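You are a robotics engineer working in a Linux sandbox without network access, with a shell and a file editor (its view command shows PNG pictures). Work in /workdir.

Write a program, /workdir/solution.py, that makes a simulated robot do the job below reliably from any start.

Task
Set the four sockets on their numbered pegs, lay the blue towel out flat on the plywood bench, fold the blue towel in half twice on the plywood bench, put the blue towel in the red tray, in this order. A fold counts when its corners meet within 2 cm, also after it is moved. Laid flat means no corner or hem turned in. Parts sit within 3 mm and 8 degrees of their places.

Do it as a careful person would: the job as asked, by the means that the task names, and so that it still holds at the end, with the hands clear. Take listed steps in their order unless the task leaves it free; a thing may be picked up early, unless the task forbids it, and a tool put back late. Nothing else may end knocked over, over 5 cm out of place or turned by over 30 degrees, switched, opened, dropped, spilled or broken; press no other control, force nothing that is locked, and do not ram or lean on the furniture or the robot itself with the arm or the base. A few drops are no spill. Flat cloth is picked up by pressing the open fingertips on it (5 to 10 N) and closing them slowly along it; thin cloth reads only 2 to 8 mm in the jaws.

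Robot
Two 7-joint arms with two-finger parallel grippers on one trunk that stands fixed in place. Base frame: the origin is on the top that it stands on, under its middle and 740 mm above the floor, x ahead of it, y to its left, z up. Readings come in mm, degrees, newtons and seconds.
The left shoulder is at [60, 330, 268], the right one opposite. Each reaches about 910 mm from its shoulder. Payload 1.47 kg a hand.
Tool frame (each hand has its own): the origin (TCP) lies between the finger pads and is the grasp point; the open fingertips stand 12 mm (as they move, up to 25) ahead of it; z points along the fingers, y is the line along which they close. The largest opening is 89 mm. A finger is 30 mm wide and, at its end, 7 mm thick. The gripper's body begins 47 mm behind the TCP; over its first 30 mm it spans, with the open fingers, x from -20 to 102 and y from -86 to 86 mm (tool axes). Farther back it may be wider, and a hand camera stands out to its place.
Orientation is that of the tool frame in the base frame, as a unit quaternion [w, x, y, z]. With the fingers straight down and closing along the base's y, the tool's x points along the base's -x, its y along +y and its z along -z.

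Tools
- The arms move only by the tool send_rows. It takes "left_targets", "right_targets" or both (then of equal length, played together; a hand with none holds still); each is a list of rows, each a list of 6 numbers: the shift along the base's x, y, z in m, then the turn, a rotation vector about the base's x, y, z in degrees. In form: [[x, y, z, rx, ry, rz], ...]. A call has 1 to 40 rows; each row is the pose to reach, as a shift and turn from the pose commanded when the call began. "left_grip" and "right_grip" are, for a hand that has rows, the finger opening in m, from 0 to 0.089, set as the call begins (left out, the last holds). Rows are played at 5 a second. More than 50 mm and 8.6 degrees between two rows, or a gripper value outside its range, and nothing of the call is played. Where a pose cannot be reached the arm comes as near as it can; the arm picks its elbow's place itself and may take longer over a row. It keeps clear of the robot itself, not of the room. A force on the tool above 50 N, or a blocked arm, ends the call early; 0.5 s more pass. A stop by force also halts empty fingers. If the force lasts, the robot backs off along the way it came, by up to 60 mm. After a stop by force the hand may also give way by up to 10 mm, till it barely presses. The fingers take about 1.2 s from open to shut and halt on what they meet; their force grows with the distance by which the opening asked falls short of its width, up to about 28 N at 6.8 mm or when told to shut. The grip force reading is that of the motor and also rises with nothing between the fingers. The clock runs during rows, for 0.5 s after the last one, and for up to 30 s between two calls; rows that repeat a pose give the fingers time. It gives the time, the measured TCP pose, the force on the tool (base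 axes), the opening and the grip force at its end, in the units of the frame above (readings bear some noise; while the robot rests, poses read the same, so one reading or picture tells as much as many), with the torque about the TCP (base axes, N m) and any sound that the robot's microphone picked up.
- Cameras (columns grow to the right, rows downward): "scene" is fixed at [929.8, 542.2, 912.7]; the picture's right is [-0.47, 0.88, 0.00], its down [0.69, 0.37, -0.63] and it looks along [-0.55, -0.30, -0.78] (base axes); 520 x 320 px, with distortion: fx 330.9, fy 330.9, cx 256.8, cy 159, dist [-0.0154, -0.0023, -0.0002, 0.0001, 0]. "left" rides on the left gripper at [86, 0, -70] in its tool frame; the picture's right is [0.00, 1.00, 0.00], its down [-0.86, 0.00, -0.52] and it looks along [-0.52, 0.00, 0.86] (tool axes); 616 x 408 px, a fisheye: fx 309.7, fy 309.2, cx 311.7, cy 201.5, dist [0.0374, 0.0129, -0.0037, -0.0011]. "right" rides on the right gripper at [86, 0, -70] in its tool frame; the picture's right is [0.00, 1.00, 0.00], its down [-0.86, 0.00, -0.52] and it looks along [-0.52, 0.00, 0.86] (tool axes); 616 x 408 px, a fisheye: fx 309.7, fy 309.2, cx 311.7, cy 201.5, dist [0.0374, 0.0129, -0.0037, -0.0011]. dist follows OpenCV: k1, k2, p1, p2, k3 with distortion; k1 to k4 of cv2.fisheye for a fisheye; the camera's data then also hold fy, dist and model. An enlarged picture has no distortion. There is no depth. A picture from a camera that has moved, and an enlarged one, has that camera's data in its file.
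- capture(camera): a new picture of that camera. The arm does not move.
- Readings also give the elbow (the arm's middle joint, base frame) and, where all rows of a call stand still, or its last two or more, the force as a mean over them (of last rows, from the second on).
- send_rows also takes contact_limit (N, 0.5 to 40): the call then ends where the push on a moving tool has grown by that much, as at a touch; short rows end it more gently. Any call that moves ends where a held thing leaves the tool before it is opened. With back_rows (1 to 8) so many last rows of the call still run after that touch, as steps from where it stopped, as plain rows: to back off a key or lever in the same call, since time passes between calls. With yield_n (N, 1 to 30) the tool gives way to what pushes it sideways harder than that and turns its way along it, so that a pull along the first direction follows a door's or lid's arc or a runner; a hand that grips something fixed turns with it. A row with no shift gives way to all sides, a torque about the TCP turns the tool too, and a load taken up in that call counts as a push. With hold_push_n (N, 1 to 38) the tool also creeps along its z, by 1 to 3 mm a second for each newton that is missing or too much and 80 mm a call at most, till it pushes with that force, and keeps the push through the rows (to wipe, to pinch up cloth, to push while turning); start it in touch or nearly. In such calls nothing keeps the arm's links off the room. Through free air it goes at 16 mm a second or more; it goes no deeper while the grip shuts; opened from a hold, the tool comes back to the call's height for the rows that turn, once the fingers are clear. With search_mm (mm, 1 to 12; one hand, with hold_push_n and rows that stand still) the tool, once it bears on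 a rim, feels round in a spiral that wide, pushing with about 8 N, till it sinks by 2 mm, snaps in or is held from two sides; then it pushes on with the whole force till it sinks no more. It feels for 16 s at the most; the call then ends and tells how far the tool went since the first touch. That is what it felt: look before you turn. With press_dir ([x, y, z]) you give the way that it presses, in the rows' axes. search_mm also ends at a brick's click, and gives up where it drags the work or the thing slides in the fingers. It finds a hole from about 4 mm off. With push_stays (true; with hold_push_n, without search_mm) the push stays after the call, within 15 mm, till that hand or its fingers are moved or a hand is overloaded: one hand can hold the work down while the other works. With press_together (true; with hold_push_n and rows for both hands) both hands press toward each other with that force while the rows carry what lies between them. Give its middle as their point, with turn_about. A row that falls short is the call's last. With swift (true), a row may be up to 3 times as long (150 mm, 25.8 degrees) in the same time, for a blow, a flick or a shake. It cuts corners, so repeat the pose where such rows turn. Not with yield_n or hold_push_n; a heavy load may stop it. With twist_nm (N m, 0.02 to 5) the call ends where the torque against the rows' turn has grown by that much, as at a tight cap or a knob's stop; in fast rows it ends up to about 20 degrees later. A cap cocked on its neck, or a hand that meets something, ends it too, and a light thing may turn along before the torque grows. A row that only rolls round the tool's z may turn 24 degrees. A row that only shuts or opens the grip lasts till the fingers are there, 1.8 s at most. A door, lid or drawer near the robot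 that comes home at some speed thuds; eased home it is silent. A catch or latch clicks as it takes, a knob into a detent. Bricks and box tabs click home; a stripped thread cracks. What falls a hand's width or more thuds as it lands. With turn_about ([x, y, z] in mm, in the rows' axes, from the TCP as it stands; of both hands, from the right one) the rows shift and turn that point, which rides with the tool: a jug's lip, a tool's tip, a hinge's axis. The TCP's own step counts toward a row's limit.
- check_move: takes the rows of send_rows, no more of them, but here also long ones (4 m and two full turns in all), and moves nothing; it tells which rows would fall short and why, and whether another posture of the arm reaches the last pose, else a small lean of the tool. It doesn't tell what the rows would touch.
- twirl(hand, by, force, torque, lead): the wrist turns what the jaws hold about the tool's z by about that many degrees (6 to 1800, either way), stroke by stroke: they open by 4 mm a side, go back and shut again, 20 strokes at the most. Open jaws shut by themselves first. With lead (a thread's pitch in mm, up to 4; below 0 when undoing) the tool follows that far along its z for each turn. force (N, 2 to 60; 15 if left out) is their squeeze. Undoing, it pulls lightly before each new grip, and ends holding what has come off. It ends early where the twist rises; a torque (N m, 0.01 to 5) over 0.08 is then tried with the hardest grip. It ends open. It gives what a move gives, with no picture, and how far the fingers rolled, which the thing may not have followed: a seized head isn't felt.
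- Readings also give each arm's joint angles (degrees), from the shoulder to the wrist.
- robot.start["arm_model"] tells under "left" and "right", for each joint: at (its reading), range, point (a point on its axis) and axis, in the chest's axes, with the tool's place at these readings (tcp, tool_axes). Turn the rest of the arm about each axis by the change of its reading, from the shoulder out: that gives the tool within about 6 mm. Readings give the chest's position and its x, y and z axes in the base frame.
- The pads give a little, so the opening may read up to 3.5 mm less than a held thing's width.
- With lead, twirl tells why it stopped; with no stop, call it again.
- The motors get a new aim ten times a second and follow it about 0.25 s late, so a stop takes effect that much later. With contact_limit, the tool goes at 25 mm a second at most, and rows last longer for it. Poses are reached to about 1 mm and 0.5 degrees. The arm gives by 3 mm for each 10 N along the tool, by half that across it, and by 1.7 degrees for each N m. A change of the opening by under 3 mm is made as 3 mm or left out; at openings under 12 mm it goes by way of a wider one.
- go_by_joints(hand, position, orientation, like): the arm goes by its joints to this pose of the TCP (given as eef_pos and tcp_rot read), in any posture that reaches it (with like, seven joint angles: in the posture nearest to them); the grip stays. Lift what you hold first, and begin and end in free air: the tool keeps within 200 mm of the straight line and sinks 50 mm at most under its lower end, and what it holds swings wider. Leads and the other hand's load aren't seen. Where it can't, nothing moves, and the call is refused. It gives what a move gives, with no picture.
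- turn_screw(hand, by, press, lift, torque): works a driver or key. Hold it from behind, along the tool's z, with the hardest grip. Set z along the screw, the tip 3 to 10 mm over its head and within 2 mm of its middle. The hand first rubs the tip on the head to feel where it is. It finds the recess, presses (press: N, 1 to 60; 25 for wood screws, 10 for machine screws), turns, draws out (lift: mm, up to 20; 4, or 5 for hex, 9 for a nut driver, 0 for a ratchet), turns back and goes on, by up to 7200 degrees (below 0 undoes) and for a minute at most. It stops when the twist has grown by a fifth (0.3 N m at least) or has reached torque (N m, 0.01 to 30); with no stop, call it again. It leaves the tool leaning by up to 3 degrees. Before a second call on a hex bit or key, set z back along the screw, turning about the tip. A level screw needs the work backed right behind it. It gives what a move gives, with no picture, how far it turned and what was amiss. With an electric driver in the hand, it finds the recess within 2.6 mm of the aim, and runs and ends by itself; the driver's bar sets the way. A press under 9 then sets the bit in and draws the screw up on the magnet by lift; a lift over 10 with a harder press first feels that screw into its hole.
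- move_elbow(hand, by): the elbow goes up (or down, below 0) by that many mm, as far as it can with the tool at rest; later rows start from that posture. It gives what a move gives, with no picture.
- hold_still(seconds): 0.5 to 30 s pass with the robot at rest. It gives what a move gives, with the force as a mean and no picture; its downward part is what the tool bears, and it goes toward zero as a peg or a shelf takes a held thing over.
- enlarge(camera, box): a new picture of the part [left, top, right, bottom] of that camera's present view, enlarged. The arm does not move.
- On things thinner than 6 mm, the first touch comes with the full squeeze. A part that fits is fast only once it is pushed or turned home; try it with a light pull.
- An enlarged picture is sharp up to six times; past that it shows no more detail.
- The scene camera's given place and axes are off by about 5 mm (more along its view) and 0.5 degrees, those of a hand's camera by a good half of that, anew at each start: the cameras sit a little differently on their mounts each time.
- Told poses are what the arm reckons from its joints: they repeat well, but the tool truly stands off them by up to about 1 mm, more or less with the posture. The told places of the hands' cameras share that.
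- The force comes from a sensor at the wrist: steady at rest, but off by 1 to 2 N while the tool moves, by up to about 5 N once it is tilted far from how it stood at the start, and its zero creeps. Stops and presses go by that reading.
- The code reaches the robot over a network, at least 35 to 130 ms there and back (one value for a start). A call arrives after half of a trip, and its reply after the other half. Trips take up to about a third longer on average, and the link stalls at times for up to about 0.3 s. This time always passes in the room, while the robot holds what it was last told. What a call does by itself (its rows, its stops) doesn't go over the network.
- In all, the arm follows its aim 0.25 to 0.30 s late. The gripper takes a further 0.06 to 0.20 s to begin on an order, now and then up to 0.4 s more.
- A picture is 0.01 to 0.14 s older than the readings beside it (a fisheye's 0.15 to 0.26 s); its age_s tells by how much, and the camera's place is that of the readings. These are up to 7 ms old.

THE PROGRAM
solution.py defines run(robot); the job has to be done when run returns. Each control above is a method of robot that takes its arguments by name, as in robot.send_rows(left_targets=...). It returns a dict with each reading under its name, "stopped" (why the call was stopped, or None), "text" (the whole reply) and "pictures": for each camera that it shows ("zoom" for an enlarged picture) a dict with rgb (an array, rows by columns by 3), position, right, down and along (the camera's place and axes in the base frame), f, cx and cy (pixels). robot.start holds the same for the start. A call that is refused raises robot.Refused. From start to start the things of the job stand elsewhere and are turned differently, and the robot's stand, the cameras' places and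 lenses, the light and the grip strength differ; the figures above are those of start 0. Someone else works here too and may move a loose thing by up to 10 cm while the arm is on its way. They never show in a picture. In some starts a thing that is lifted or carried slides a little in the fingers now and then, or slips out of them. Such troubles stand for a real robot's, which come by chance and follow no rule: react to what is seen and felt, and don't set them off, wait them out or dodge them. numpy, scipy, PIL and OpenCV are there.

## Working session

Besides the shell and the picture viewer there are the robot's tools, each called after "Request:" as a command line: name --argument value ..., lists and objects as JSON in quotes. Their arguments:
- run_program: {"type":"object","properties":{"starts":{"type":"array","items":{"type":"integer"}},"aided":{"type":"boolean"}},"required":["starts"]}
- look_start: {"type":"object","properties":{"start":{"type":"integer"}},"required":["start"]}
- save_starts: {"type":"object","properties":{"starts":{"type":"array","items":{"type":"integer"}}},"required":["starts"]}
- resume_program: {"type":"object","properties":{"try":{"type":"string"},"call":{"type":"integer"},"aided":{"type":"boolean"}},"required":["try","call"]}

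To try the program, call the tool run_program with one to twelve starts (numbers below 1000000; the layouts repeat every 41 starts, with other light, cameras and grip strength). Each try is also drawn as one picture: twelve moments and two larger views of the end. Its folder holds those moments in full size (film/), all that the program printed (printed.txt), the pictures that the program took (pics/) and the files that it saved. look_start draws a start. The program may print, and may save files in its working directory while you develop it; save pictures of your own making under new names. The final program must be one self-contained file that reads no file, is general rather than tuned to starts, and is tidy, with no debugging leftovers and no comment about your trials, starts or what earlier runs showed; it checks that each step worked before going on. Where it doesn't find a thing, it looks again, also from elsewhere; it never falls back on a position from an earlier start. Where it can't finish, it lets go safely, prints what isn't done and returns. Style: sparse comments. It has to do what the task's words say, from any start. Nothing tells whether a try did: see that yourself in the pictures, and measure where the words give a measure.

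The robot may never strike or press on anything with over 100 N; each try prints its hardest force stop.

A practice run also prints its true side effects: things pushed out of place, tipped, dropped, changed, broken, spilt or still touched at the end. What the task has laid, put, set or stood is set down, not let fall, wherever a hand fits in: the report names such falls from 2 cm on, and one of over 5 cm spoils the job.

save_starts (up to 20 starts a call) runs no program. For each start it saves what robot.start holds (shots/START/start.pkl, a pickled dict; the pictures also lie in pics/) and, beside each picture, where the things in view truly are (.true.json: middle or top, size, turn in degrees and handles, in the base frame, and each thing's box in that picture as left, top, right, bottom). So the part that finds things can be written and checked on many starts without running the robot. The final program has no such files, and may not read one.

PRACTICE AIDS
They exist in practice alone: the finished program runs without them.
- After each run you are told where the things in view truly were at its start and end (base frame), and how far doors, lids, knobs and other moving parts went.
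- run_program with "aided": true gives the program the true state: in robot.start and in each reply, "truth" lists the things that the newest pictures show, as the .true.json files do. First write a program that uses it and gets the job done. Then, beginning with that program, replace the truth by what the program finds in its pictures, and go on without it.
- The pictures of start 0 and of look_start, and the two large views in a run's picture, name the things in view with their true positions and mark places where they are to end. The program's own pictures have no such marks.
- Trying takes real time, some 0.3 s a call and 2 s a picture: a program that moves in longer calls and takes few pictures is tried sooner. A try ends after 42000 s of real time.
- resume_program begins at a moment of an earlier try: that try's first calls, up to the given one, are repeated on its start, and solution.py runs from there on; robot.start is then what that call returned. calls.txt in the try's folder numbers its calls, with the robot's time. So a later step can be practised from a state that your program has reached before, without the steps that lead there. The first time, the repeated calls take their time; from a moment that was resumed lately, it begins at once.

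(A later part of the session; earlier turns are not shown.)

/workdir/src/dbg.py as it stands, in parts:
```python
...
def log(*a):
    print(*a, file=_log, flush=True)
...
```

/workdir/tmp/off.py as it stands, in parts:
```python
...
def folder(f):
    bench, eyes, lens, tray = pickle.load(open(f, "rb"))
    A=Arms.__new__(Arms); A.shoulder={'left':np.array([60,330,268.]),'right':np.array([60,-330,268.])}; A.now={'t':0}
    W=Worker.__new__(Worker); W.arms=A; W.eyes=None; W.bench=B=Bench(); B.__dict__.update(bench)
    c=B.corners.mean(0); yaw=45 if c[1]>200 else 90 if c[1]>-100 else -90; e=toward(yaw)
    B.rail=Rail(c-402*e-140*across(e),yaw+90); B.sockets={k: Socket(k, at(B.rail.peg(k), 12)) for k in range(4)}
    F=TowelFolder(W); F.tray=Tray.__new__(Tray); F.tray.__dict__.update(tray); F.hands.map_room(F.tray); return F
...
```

Request:
run_program --starts '[3,7,21,2,0,1,13,6,38,12,17,26]' --aided true

```text
start 3: the program ran to its end; ended at 426 s after 267 calls; force stops 0; side effects: none; picture: runs/107_start3/film.png
truly, at the start (base frame, mm): thirteen millimetre socket middle [334.0, -87.0, 19.0], turned -30.0 degrees; seventeen millimetre socket middle [231.0, 64.0, 19.0], turned 93.0 degrees; nineteen millimetre socket middle [351.0, 40.0, 19.0], turned 35.0 degrees; twenty-four millimetre socket middle [140.0, -26.0, 19.0], turned 165.0 degrees; blue towel middle [390.0, 137.0, 18.0], its own corners [[348.0, 77.0, 3.0], [497.0, 156.0, 1.0], [451.0, 201.0, 21.0], [238.0, 85.0, 1.0]], 24% lying open; plywood bench top [318.0, 247.0, 0.0], turned 45.0 degrees; red tray top [616.0, 393.0, 4.0], turned 26.0 degrees; red tray middle [616.0, 393.0, 15.0], turned 26.0 degrees
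truly, at the end (base frame, mm): thirteen millimetre socket middle [189.0, -191.0, 31.0], turned -46.0 degrees; seventeen millimetre socket middle [151.0, -154.0, 31.0], turned 135.0 degrees; nineteen millimetre socket middle [114.0, -117.0, 31.0], turned 45.0 degrees; twenty-four millimetre socket middle [77.0, -81.0, 31.0], turned 136.0 degrees; blue towel middle [318.0, 89.0, 1.0], its own corners [[414.0, 343.0, 2.0], [54.0, 74.0, 1.0], [223.0, -169.0, 2.0], [579.0, 113.0, 1.0]], 98% lying open; plywood bench top [318.0, 247.0, 0.0], turned 45.0 degrees; red tray top [616.0, 393.0, 4.0], turned 26.0 degrees
TROUBLE the towel is not laid out and folded

start 7: the program ran to its end; ended at 801 s after 533 calls; force stops 0; side effects: none; picture: runs/107_start7/film.png
truly, at the start (base frame, mm): thirteen millimetre socket middle [75.0, 16.0, 19.0], turned 43.0 degrees; seventeen millimetre socket middle [285.0, -185.0, 19.0], turned -86.0 degrees; nineteen millimetre socket middle [129.0, 147.0, 19.0], turned 145.0 degrees; twenty-four millimetre socket middle [236.0, -88.0, 19.0], turned -150.0 degrees; blue towel middle [381.0, 144.0, 16.0], its own corners [[342.0, 88.0, 1.0], [489.0, 168.0, 1.0], [450.0, 202.0, 24.0], [233.0, 94.0, 1.0]], 26% lying open; plywood bench top [318.0, 247.0, 0.0], turned 45.0 degrees; red tray top [602.0, 400.0, 4.0], turned 60.0 degrees; red tray middle [602.0, 400.0, 15.0], turned 60.0 degrees
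truly, at the end (base frame, mm): thirteen millimetre socket middle [189.0, -191.0, 31.0], turned 45.0 degrees; seventeen millimetre socket middle [151.0, -154.0, 31.0], turned -46.0 degrees; nineteen millimetre socket middle [115.0, -117.0, 31.0], turned -135.0 degrees; twenty-four millimetre socket middle [78.0, -81.0, 31.0], turned -135.0 degrees; blue towel middle [381.0, 46.0, 1.0], its own corners [[345.0, -221.0, 4.0], [641.0, 119.0, 1.0], [421.0, 309.0, 2.0], [149.0, -25.0, 1.0]], 98% lying open; plywood bench top [318.0, 247.0, 0.0], turned 45.0 degrees; red tray top [602.0, 400.0, 4.0], turned 60.0 degrees; red tray middle [602.0, 400.0, 15.0], turned 60.0 degrees
TROUBLE late

start 21: the program ran to its end; ended at 956 s after 612 calls; force stops 0; side effects: none; picture: runs/107_start21/film.png
truly, at the start (base frame, mm): thirteen millimetre socket middle [201.0, -143.0, 19.0], turned -180.0 degrees; seventeen millimetre socket middle [111.0, -35.0, 19.0], turned -163.0 degrees; nineteen millimetre socket middle [179.0, -80.0, 19.0], turned 21.0 degrees; twenty-four millimetre socket middle [3.0, -168.0, 19.0], turned 146.0 degrees; blue towel middle [233.0, 107.0, 15.0], its own corners [[260.0, 45.0, 1.0], [274.0, 206.0, 1.0], [219.0, 193.0, 26.0], [201.0, -44.0, 1.0]], 26% lying open; plywood bench top [150.0, 100.0, 0.0], turned 90.0 degrees; red tray top [193.0, 534.0, 4.0], turned 83.0 degrees
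truly, at the end (base frame, mm): thirteen millimetre socket middle [368.0, -302.0, 31.0], turned 179.0 degrees; seventeen millimetre socket middle [316.0, -302.0, 31.0], turned 179.0 degrees; nineteen millimetre socket middle [264.0, -302.0, 31.0], turned -91.0 degrees; twenty-four millimetre socket middle [213.0, -302.0, 31.0], turned 91.0 degrees; blue towel middle [312.0, -16.0, 1.0], its own corners [[167.0, 207.0, 3.0], [172.0, -238.0, 1.0], [458.0, -240.0, 4.0], [457.0, 202.0, 1.0]], 97% lying open; plywood bench top [150.0, 100.0, 0.0], turned 90.0 degrees; red tray top [193.0, 534.0, 4.0], turned 83.0 degrees; red tray middle [193.0, 534.0, 15.0], turned 83.0 degrees
TROUBLE late

start 2: the program ran to its end; ended at 825 s after 585 calls; force stops 0; side effects: none; picture: runs/107_start2/film.png
truly, at the start (base frame, mm): thirteen millimetre socket middle [350.0, 121.0, 19.0], turned 144.0 degrees; seventeen millimetre socket middle [129.0, 98.0, 19.0], turned 173.0 degrees; nineteen millimetre socket middle [217.0, -82.0, 19.0], turned 142.0 degrees; twenty-four millimetre socket middle [267.0, -21.0, 19.0], turned 171.0 degrees; blue towel middle [246.0, -216.0, 15.0], its own corners [[253.0, -162.0, 1.0], [166.0, -295.0, 1.0], [230.0, -305.0, 19.0], [325.0, -88.0, 1.0]], 26% lying open; plywood bench top [300.0, -250.0, 0.0], turned -90.0 degrees; red tray top [208.0, -663.0, 4.0], turned -92.0 degrees; red tray middle [208.0, -663.0, 15.0], turned -92.0 degrees
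truly, at the end (base frame, mm): thirteen millimetre socket middle [82.0, 152.0, 31.0], turned 90.0 degrees; seventeen millimetre socket middle [134.0, 152.0, 31.0], turned 180.0 degrees; nineteen millimetre socket middle [186.0, 152.0, 31.0], turned 179.0 degrees; twenty-four millimetre socket middle [238.0, 152.0, 31.0], turned -178.0 degrees; blue towel middle [366.0, -370.0, 22.0], its own corners [[437.0, -357.0, 32.0], [426.0, -377.0, 36.0], [419.0, -313.0, 1.0], [367.0, -294.0, 16.0]], 14% lying open; plywood bench top [300.0, -250.0, 0.0], turned -90.0 degrees; red tray top [208.0, -663.0, 4.0], turned -92.0 degrees; red tray middle [208.0, -663.0, 15.0], turned -92.0 degrees
TROUBLE late

start 0: the program ran to its end; ended at 528 s after 342 calls; force stops 0; side effects: none; picture: runs/107_start0/film.png
truly, at the start (base frame, mm): thirteen millimetre socket middle [221.0, 5.0, 19.0], turned 171.0 degrees; seventeen millimetre socket middle [188.0, -43.0, 19.0], turned -121.0 degrees; nineteen millimetre socket middle [294.0, -32.0, 19.0], turned 137.0 degrees; twenty-four millimetre socket middle [128.0, 136.0, 19.0], turned -59.0 degrees; blue towel middle [443.0, 139.0, 16.0], its own corners [[408.0, 83.0, 1.0], [549.0, 162.0, 1.0], [514.0, 208.0, 23.0], [303.0, 75.0, 1.0]], 28% lying open; plywood bench top [318.0, 247.0, 0.0], turned 45.0 degrees; red tray top [542.0, 450.0, 4.0], turned 56.0 degrees; red tray middle [542.0, 450.0, 15.0], turned 56.0 degrees
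truly, at the end (base frame, mm): thirteen millimetre socket middle [188.0, -191.0, 31.0], turned 134.0 degrees; seventeen millimetre socket middle [151.0, -154.0, 31.0], turned -135.0 degrees; nineteen millimetre socket middle [114.0, -117.0, 31.0], turned 135.0 degrees; twenty-four millimetre socket middle [78.0, -81.0, 31.0], turned -44.0 degrees; blue towel middle [340.0, 97.0, 1.0], its own corners [[78.0, 63.0, 1.0], [423.0, 353.0, 1.0], [608.0, 129.0, 1.0], [263.0, -156.0, 1.0]], 98% lying open; plywood bench top [318.0, 247.0, 0.0], turned 45.0 degrees; red tray top [542.0, 450.0, 4.0], turned 56.0 degrees
TROUBLE the towel is not laid out and folded

start 1: the program ran to its end; ended at 750 s after 552 calls; force stops 0; side effects: none; picture: runs/107_start1/film.png
truly, at the start (base frame, mm): thirteen millimetre socket middle [214.0, 53.0, 19.0], turned 105.0 degrees; seventeen millimetre socket middle [307.0, 3.0, 19.0], turned -24.0 degrees; nineteen millimetre socket middle [269.0, -128.0, 19.0], turned 45.0 degrees; twenty-four millimetre socket middle [165.0, 97.0, 19.0], turned -89.0 degrees; blue towel middle [378.0, 228.0, 15.0], its own corners [[322.0, 214.0, 1.0], [474.0, 193.0, 1.0], [456.0, 256.0, 13.0], [237.0, 257.0, 1.0]], 25% lying open; plywood bench top [318.0, 247.0, 0.0], turned 45.0 degrees; red tray top [630.0, 457.0, 4.0], turned 27.0 degrees; red tray middle [630.0, 457.0, 15.0], turned 27.0 degrees
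truly, at the end (base frame, mm): thirteen millimetre socket middle [188.0, -191.0, 31.0], turned 135.0 degrees; seventeen millimetre socket middle [151.0, -154.0, 31.0], turned -44.0 degrees; nineteen millimetre socket middle [115.0, -117.0, 31.0], turned 46.0 degrees; twenty-four millimetre socket middle [78.0, -80.0, 31.0], turned -45.0 degrees; blue towel middle [363.0, 57.0, 2.0], its own corners [[399.0, 302.0, 4.0], [184.0, 66.0, 14.0], [385.0, -126.0, 8.0], [609.0, 113.0, 4.0]], 84% lying open; plywood bench top [318.0, 247.0, 0.0], turned 45.0 degrees; red tray top [630.0, 457.0, 4.0], turned 27.0 degrees; red tray middle [630.0, 457.0, 15.0], turned 27.0 degrees
TROUBLE late

start 13: the program ran to its end; ended at 1406 s after 995 calls; force stops 0; side effects: none; picture: runs/107_start13/film.png
truly, at the start (base frame, mm): thirteen millimetre socket middle [444.0, -233.0, 19.0], turned 101.0 degrees; seventeen millimetre socket middle [431.0, -165.0, 19.0], turned -53.0 degrees; nineteen millimetre socket middle [367.0, -175.0, 19.0], turned -102.0 degrees; twenty-four millimetre socket middle [262.0, -132.0, 19.0], turned -151.0 degrees; blue towel middle [294.0, 134.0, 15.0], its own corners [[261.0, 77.0, 2.0], [385.0, 172.0, 1.0], [333.0, 204.0, 15.0], [176.0, 36.0, 1.0]], 25% lying open; plywood bench top [150.0, 100.0, 0.0], turned 90.0 degrees; red tray top [254.0, 539.0, 4.0], turned 78.0 degrees; red tray middle [254.0, 539.0, 15.0], turned 78.0 degrees
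truly, at the end (base frame, mm): thirteen millimetre socket middle [368.0, -302.0, 31.0], turned 91.0 degrees; seventeen millimetre socket middle [316.0, -302.0, 31.0], turned -91.0 degrees; nineteen millimetre socket middle [264.0, -302.0, 31.0], turned -89.0 degrees; twenty-four millimetre socket middle [213.0, -302.0, 31.0], turned 180.0 degrees; blue towel middle [300.0, 9.0, 3.0], its own corners [[461.0, 230.0, 1.0], [406.0, -208.0, 17.0], [149.0, -197.0, 1.0], [169.0, 212.0, 1.0]], 87% lying open; plywood bench top [150.0, 100.0, 0.0], turned 90.0 degrees; red tray top [254.0, 539.0, 4.0], turned 78.0 degrees; red tray middle [254.0, 539.0, 15.0], turned 78.0 degrees
TROUBLE late

start 6: the program ran to its end; ended at 732 s after 473 calls; force stops 0; side effects: none; picture: runs/107_start6/film.png
truly, at the start (base frame, mm): thirteen millimetre socket middle [365.0, -336.0, 19.0], turned 96.0 degrees; seventeen millimetre socket middle [238.0, -214.0, 19.0], turned -151.0 degrees; nineteen millimetre socket middle [218.0, -300.0, 19.0], turned 18.0 degrees; twenty-four millimetre socket middle [442.0, -166.0, 19.0], turned -63.0 degrees; blue towel middle [300.0, 21.0, 16.0], its own corners [[304.0, -41.0, 1.0], [362.0, 112.0, 1.0], [295.0, 125.0, 24.0], [248.0, -133.0, 1.0]], 25% lying open; plywood bench top [150.0, 0.0, 0.0], turned 90.0 degrees; red tray top [308.0, 428.0, 4.0], turned 98.0 degrees
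truly, at the end (base frame, mm): thirteen millimetre socket middle [369.0, -402.0, 31.0], turned 90.0 degrees; seventeen millimetre socket middle [317.0, -402.0, 31.0], turned 180.0 degrees; nineteen millimetre socket middle [265.0, -402.0, 31.0], turned -1.0 degrees; twenty-four millimetre socket middle [213.0, -402.0, 31.0], turned -90.0 degrees; blue towel middle [311.0, 0.0, 2.0], its own corners [[188.0, 222.0, 2.0], [178.0, -221.0, 3.0], [462.0, -220.0, 1.0], [450.0, 231.0, 1.0]], 96% lying open; plywood bench top [150.0, 0.0, 0.0], turned 90.0 degrees; red tray top [308.0, 428.0, 4.0], turned 98.0 degrees; red tray middle [308.0, 428.0, 15.0], turned 98.0 degrees
TROUBLE late

start 38: the program ran to its end; ended at 937 s after 598 calls; force stops 0; side effects: none; picture: runs/107_start38/film.png
truly, at the start (base frame, mm): thirteen millimetre socket middle [116.0, -76.0, 19.0], turned -174.0 degrees; seventeen millimetre socket middle [322.0, -5.0, 19.0], turned 149.0 degrees; nineteen millimetre socket middle [364.0, 129.0, 19.0], turned 113.0 degrees; twenty-four millimetre socket middle [214.0, -84.0, 19.0], turned -21.0 degrees; blue towel middle [248.0, -260.0, 16.0], its own corners [[258.0, -214.0, 1.0], [170.0, -339.0, 1.0], [242.0, -360.0, 14.0], [343.0, -119.0, 1.0]], 27% lying open; plywood bench top [300.0, -250.0, 0.0], turned -90.0 degrees; red tray top [216.0, -684.0, 4.0], turned -114.0 degrees
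truly, at the end (base frame, mm): thirteen millimetre socket middle [82.0, 152.0, 31.0], turned 90.0 degrees; seventeen millimetre socket middle [134.0, 152.0, 31.0], turned 179.0 degrees; nineteen millimetre socket middle [186.0, 152.0, 31.0], turned 91.0 degrees; twenty-four millimetre socket middle [238.0, 152.0, 31.0], turned 1.0 degrees; blue towel middle [315.0, -194.0, 19.0], its own corners [[459.0, -262.0, 1.0], [330.0, -171.0, 1.0], [274.0, -163.0, 1.0], [327.0, -140.0, 25.0]], 21% lying open; plywood bench top [300.0, -250.0, 0.0], turned -90.0 degrees; red tray top [216.0, -684.0, 4.0], turned -114.0 degrees
TROUBLE late

start 12: the program ran to its end; ended at 728 s after 454 calls; force stops 0; side effects: none; picture: runs/107_start12/film.png
truly, at the start (base frame, mm): thirteen millimetre socket middle [83.0, 152.0, 19.0], turned -66.0 degrees; seventeen millimetre socket middle [284.0, 19.0, 19.0], turned 42.0 degrees; nineteen millimetre socket middle [172.0, -24.0, 19.0], turned 4.0 degrees; twenty-four millimetre socket middle [104.0, -234.0, 19.0], turned -85.0 degrees; blue towel middle [453.0, 164.0, 20.0], its own corners [[422.0, 130.0, 1.0], [567.0, 170.0, 1.0], [521.0, 231.0, 13.0], [301.0, 167.0, 1.0]], 26% lying open; plywood bench top [318.0, 247.0, 0.0], turned 45.0 degrees; red tray top [655.0, 463.0, 4.0], turned 50.0 degrees; red tray middle [655.0, 463.0, 15.0], turned 50.0 degrees
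truly, at the end (base frame, mm): thirteen millimetre socket middle [188.0, -191.0, 31.0], turned 45.0 degrees; seventeen millimetre socket middle [152.0, -154.0, 31.0], turned 46.0 degrees; nineteen millimetre socket middle [115.0, -117.0, 31.0], turned -133.0 degrees; twenty-four millimetre socket middle [78.0, -81.0, 31.0], turned -134.0 degrees; blue towel middle [312.0, 64.0, 1.0], its own corners [[255.0, -204.0, 1.0], [573.0, 119.0, 5.0], [373.0, 324.0, 1.0], [76.0, -10.0, 1.0]], 98% lying open; plywood bench top [318.0, 247.0, 0.0], turned 45.0 degrees; red tray top [655.0, 463.0, 4.0], turned 50.0 degrees
TROUBLE late

start 17: the program ran to its end; ended at 759 s after 479 calls; force stops 0; side effects: none; picture: runs/107_start17/film.png
truly, at the start (base frame, mm): thirteen millimetre socket middle [343.0, -196.0, 19.0], turned -128.0 degrees; seventeen millimetre socket middle [368.0, -134.0, 19.0], turned 174.0 degrees; nineteen millimetre socket middle [84.0, -220.0, 19.0], turned 65.0 degrees; twenty-four millimetre socket middle [267.0, -134.0, 19.0], turned -107.0 degrees; blue towel middle [312.0, 106.0, 16.0], its own corners [[297.0, 49.0, 1.0], [398.0, 173.0, 1.0], [345.0, 195.0, 23.0], [218.0, 18.0, 1.0]], 24% lying open; plywood bench top [150.0, 100.0, 0.0], turned 90.0 degrees; red tray top [301.0, 484.0, 4.0], turned 102.0 degrees
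truly, at the end (base frame, mm): thirteen millimetre socket middle [368.0, -302.0, 31.0], turned 179.0 degrees; seventeen millimetre socket middle [316.0, -302.0, 31.0], turned -180.0 degrees; nineteen millimetre socket middle [264.0, -302.0, 31.0], turned -90.0 degrees; twenty-four millimetre socket middle [212.0, -302.0, 31.0], turned -91.0 degrees; blue towel middle [315.0, 10.0, 3.0], its own corners [[448.0, -219.0, 1.0], [459.0, 230.0, 2.0], [167.0, 227.0, 2.0], [203.0, -220.0, 3.0]], 91% lying open; plywood bench top [150.0, 100.0, 0.0], turned 90.0 degrees; red tray top [301.0, 484.0, 4.0], turned 102.0 degrees; red tray middle [301.0, 484.0, 15.0], turned 102.0 degrees
TROUBLE late

start 26: the program ran to its end; ended at 671 s after 444 calls; force stops 0; side effects: none; picture: runs/107_start26/film.png
truly, at the start (base frame, mm): thirteen millimetre socket middle [246.0, -100.0, 19.0], turned -169.0 degrees; seventeen millimetre socket middle [337.0, -109.0, 19.0], turned 137.0 degrees; nineteen millimetre socket middle [386.0, -59.0, 19.0], turned -32.0 degrees; twenty-four millimetre socket middle [237.0, -263.0, 19.0], turned -83.0 degrees; blue towel middle [383.0, 191.0, 23.0], its own corners [[370.0, 143.0, 1.0], [486.0, 238.0, 1.0], [435.0, 260.0, 23.0], [237.0, 141.0, 1.0]], 25% lying open; plywood bench top [318.0, 247.0, 0.0], turned 45.0 degrees; red tray top [639.0, 459.0, 4.0], turned 40.0 degrees; red tray middle [639.0, 459.0, 15.0], turned 40.0 degrees
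truly, at the end (base frame, mm): thirteen millimetre socket middle [188.0, -191.0, 31.0], turned -134.0 degrees; seventeen millimetre socket middle [151.0, -154.0, 31.0], turned 135.0 degrees; nineteen millimetre socket middle [115.0, -117.0, 31.0], turned -46.0 degrees; twenty-four millimetre socket middle [78.0, -81.0, 31.0], turned -135.0 degrees; blue towel middle [393.0, 63.0, 1.0], its own corners [[140.0, -16.0, 1.0], [431.0, 328.0, 6.0], [651.0, 141.0, 1.0], [356.0, -203.0, 1.0]], 99% lying open; plywood bench top [318.0, 247.0, 0.0], turned 45.0 degrees; red tray top [639.0, 459.0, 4.0], turned 40.0 degrees
TROUBLE the towel is not laid out and folded
```

```bash
cd /workdir; python3 sum.py 107 | cut -c1-500
```

```text
107_start0 S@129 #27:28% GM M unpinch #41:86%/f4.0 spread unpinch #44:98%/f1.0 fold !T is out of reach! #45:98%/f0.8 fold !T is out of reach! #46:98%/f0.8 fold !T is out of reach! #47:98%/f0.8 fold !T is out of reach! #48:98%/f0.8 fold !T is out of reach! #49:98%/f0.8 fold !T is out of reach! #50:98%/f0.9 fold !T is out of reach! #51:98%/f0.9 fold !T is out of reach! #52:98%/f0.9 fold !T is out of reach! !end T is not laid out and folded! END 527.9
107_start1 S@119 #27:24% GM unpinch #40:97%/f1.5 flatten #42:97%/f0.6 fold !there is no room for T! GM unpinch #56:68% spread #59:83% spread #62:79% spread !end late! END 750.2
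107_start12 S@228 #31:26% GM M M M unpinch #58:93%/f3.8 spread unpinch #61:97%/f2.0 flatten #63:97%/f1.6 flatten !a move was cut short: left hand out of reach, ap! !end late! END 728.4
107_start13 S@113 #27:25% GM M unpinch #41:97%/f1.3 flatten !T is out of reach! #42:97%/f1.1 flatten !T is out of reach! #43:97%/f1.3 flatten !T is out of reach! #44:97%/f1.1 spread unpinch #47:98%/f0.9 fold #51:28% Gcatch !no corner was caught! Gcatch !no corner was caught! GM unpinch !end late! END 1405.8
107_start17 S@178 #30:24% GM M M unpinch #54:97%/f1.4 flatten !T is out of reach! #55:97%/f1.4 flatten !T is out of reach! #56:97%/f1.3 flatten !T is out of reach! #57:97%/f1.7 spread !T slipped! GM M unpinch !end late! END 758.9
107_start2 S@132 #29:26% GM unpinch #39:97%/f1.0 flatten #41:98%/f0.5 fold !there is no room for T! Gcatch !no two corners were found! Gcatch !no corner was caught! !end late! END 825.1
107_start21 S@205 #34:25% GM M unpinch #54:95%/f1.7 flatten !a move was cut short: right hand out of reach, a! #56:96%/f0.9 fold #60:25%/m6/g[17,62,23,17] stow #63:24% GM M unpinch !end late! END 955.6
107_start26 S@109 #27:24% GM !T slipped! GM unpinch #49:63% spread unpinch #52:91%/f4.1 spread unpinch #55:99%/f0.6 fold !a move was cut short: stopped in row 6 (left han! #58:99%/f0.6 fold !T is out of reach! #59:99%/f0.7 fold !T is out of reach! #60:99%/f0.7 fold !T is out of reach! #61:99%/f0.6 fold !T is out of reach! #62:99%/f0.7 fold !T is out of reach! #63:99%/f0.6 fold !T is out of reach! #64:99%/f0.6 fold !T is out of reach! #65:99%/f0.8 fold !T is out of reach! !end T is not laid out a
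107_start3 S@132 #29:25% GM unpinch #39:97%/f0.7 fold !T is out of reach! #40:97%/f0.8 fold !T is out of reach! #41:97%/f0.7 fold !T is out of reach! #42:97%/f0.8 fold !T is out of reach! #43:97%/f0.7 fold !T is out of reach! #44:97%/f0.8 fold !T is out of reach! #45:97%/f1.0 fold !T is out of reach! #46:97%/f0.9 fold !T is out of reach! #47:97%/f0.8 fold !T is out of reach! !end T is not laid out and folded! END 425.9
107_start38 S@160 #30:26% GM M !there is no room for T! GM M !there is no room for T! GM M M M M !there is no room for T! !end late! END 937.3
107_start6 S@117 #27:24% GM M M unpinch #60:91%/f2.4 flatten #62:94%/f1.6 flatten !T is out of reach! #63:94%/f1.6 flatten !T is out of reach! #64:94%/f1.7 spread unpinch #67:95%/f3.6 spread unpinch !end late! END 732.2
107_start7 S@277 #35:26% GM unpinch #51:97%/f2.3 flatten #53:98%/f1.2 flatten #55:98%/f1.2 flatten #57:98%/f1.4 spread !T slipped! GM M unpinch !end late! END 801.1
```

```bash
cd /workdir && for s in 0 3 26 13 17 6 1 2 38; do echo "== $s"; grep -B40 -m1 -E "TROUBLE.*(towel is out of reach|no room)" runs/107_start$s/log.txt | grep -E "impossible|TROUB|unwind" | sed "s/{'left': '//; s/'right': //; s/  */ /g; s/the arm would//" | cut -c1-185 | awk '/impossible/{c++; if(c>3)next} !/impossible/{c=0} {print}' | tail -8; done
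```

```text
== 0
 impossible [423.3 2.2 24. -50.4 0. -0. ]', '[264.3 193.6 24. -50.4 0. -0. ]'} every row is in reach
 impossible [423.3 2.2 24. -50.4 0. -0. ]', '[264.3 193.6 24. -50.4 0. -0. ]'} every row is in reach
 impossible [423.3 2.2 24. -50.4 0. -0. ]', '[262.4 195.9 26.5 -50.4 -7.6 9.2]'} every row is in reach
[450.6 #44] TROUBLE in take: the towel is out of reach
== 3
[336.6 #38 cpu0.0] unwind (right, [ 200. -620. 300. -60. 0. 0.], (-64, -32, 0, 134, 0, 78, 0)) -> None
 impossible [394.6 -10.7 24. -53.3 0. -0. ]', '[249.6 182.5 27.9 -53.3 -14.3 19.2]'} every row is in reach
 impossible [394.6 -10.7 24. -53.3 0. -0. ]', '[249.6 182.5 27.9 -53.3 -14.3 19.2]'} every row is in reach
 impossible [394.6 -10.7 24. -53.3 0. -0. ]', '[246.7 186.3 26.5 -53.3 -7.2 9.6]'} every row is in reach
[345.7 #39] TROUBLE in take: the towel is out of reach
== 26
[582.6 #57] TROUBLE in take: a move was cut short: stopped in row 6 (left hand): the arm was blocked (arm near the robot's body); the commanded pose is now the measured one
[582.6 #57] TROUBLE in fold: a move was cut short: stopped in row 6 (left hand): the arm was blocked (arm near the robot's body); the commanded pose is now the measured one
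 impossible [487.6 -18.8 24. -40.6 0. -0. ]', '[298.6 143.2 24. -40.6 0. -0. ]'} every row is in reach
 impossible [487.6 -18.8 24. -40.6 0. -0. ]', '[298.6 143.2 24. -40.6 0. -0. ]'} every row is in reach
 impossible [487.6 -18.8 24. -40.6 0. -0. ]', '[296.3 145.1 26.5 -40.6 -9.1 7.8]'} every row is in reach
[602.4 #58] TROUBLE in take: the towel is out of reach
== 13
[372.3 #41] TROUBLE in flatten: the towel is out of reach
== 17
[530.6 #54] TROUBLE in flatten: the towel is out of reach
== 6
[599.5 #62] TROUBLE in flatten: the towel is out of reach
== 1
 impossible [495. 151.7 32. 24.7 0. -0. ]', '[263.9 43.9 32. 24.8 0. 0. ]'} row 1: joint 1 at its end (1 is at the shoulder); short by 4.0 mm and 
 impossible [457.4 105. 32. 19.7 0. -0. ]', '[217.7 17.8 32. 19.8 0. 0. ]'} row 1: joint 1 at its end (1 is at the shoulder); short by 7.0 mm and 
 impossible [507.2 163.8 32. 24.7 0. -0. ]', '[276. 56. 32. 24.8 0. 0. ]'} row 2: joint 1 at its end (1 is at the shoulder); short by 50.0 mm and
[401.8 #44] TROUBLE in fold: there is no room for the towel
== 2
[361.4 #40 cpu0.0] unwind (right, [ 200. -620. 300. -60. 0. 0.], (-64, -32, 0, 134, 0, 78, 0)) -> None
 impossible [ 265.1 -159. 24. 13.7 0. 0. ]', '[ 505.1 -101. 24. 13.7 0. 0. ]'} every row is in reach
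 impossible [ 265.1 -159. 24. 13.7 0. 0. ]', '[ 505.1 -101. 24. 13.7 0. 0. ]'} row 7:  meet the other arm; short by 213.0 mm and 8.0 deg
 impossible [ 262.2 -159.8 26.5 13.7 -11.7 -2.9]', '[ 505.1 -101. 24. 13.7 0. 0. ]'} row 7:  meet the other arm; short by 213.0 mm and 8.0 deg
[400.4 #43] TROUBLE in fold: there is no room for the towel
== 38
[391.1 #43] TROUBLE in gather: there is no room for the towel
```

```bash
cd /workdir && cat > tmp/sw.py <<'E'
import glob,re,sys
for d in sorted(sum((glob.glob(f'/workdir/runs/{a}*') for a in sys.argv[1:]),[])):
    o=[]; k=0
    for l in open(d+'/log.txt'):
        if 'STEP gather' in l: k=0
        if 'STEP take_peak' in l: k+=1
        if 'SWIVEL' in l:
            w=l.split()
            if not o: o=[w[1][0]+str(k)]
            o.append(f"{w[2]}:no" if w[3]=='no' else f"{w[2]}:{w[4]}/{float(w[7]):.0f}")
        elif o and ('LOOK' in l or 'TROUBLE' in l):
            print(d[23:].ljust(3), *[x.ljust(13) for x in o], l.split('area ')[1][:4]+l.split('faults')[-1].strip() if 'LOOK' in l else l.strip()[-22:]); o=[]
E
python3 tmp/sw.py 107
```

```text
0   l2            60:no         0:399/105     -60:389/109   -120:367/126  -180:346/124  -230:338/138  -20:402/104   85.8[4.  0.7 1.6 4. ]
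1   l1            60:385/91     0:390/83      -60:387/81    -120:363/81   -180:352/80   -230:no       -20:388/79    96.8[1.5 0.7 0.6 1.5]
1   r1            -240:no       -180:no       -120:393/190  -60:373/170   0:349/177     50:330/165    -100:395/182  68.5[5.  8.4 8.4 1.6]
12  r4            -240:no       -180:no       -120:389/106  -60:365/106   0:348/103     50:338/104    -100:381/102  92.6[1.4 3.6 3.8 0.6]
13  l2            -60:398/106   0:407/101     60:400/98     120:no        180:no        230:no        20:408/98     97.2[1.3 0.9 0.5 1.3]
13  r1            -120:381/80   -180:377/79   -240:no       -300:no       -360:no       -410:no       -140:378/79   TROUBLE end late
17  l3            -60:406/62    0:418/60      60:406/60     120:no        180:no        230:no        20:418/59     97.4[0.7 1.4 0.9 0.4]
17  r2            -120:390/122  -180:398/112  -240:391/108  -300:no       -360:no       -410:no       -200:398/107  TROUBLE end late
2   l1            60:no         0:390/91      -60:390/88    -120:371/80   -180:364/80   -230:370/77   -80:384/74    96.9[1.  0.5 0.6 1. ]
21  r2            -120:389/110  -180:393/101  -240:no       -300:no       -360:no       -410:no       -200:395/100  95.1[1.1 1.7 1.6 0.7]
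21  l2            -60:410/53    0:420/52      60:409/52     120:no        180:no        230:no        20:420/52     TROUBLE end late
26  r1            -240:no       -180:no       -120:418/124  her: the towel slipped
26  r1            -240:no       -180:no       -120:411/214  -60:397/212   0:375/226     50:369/207    -100:405/211  62.6[ 2.9 14.1 14.1  2.9]
3   l1            -60:409/61    0:424/58      60:411/58     120:no        180:no        230:no        20:422/56     97.3[0.7 0.5 0.4 0.7]
38  r2            -240:no       -180:397/109  -120:390/103  -60:365/101   0:347/107     50:338/126    -160:397/94    no room for the towel
38  l2            60:no         0:400/100     -60:395/99    -120:371/100  -180:350/108  -230:338/115  -20:405/95     no room for the towel
38  l5            60:no         0:406/97      -60:397/97    -120:372/96   -180:358/97   -230:350/94   -20:408/92     no room for the towel
6   l3            -60:381/79    0:397/78      60:no         120:no        180:no        230:no        20:394/78     90.6[2.4 1.7 0.7 2.3]
7   r1            -240:no       -180:no       -120:389/96   -60:366/98    0:349/97      50:362/91     -100:382/83   96.9[1.  2.3 2.3 0.6]
7   l2            60:no         0:416/52      -60:408/51    -120:390/51   -180:372/55   -230:356/57   -20:416/51    TROUBLE end late
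```

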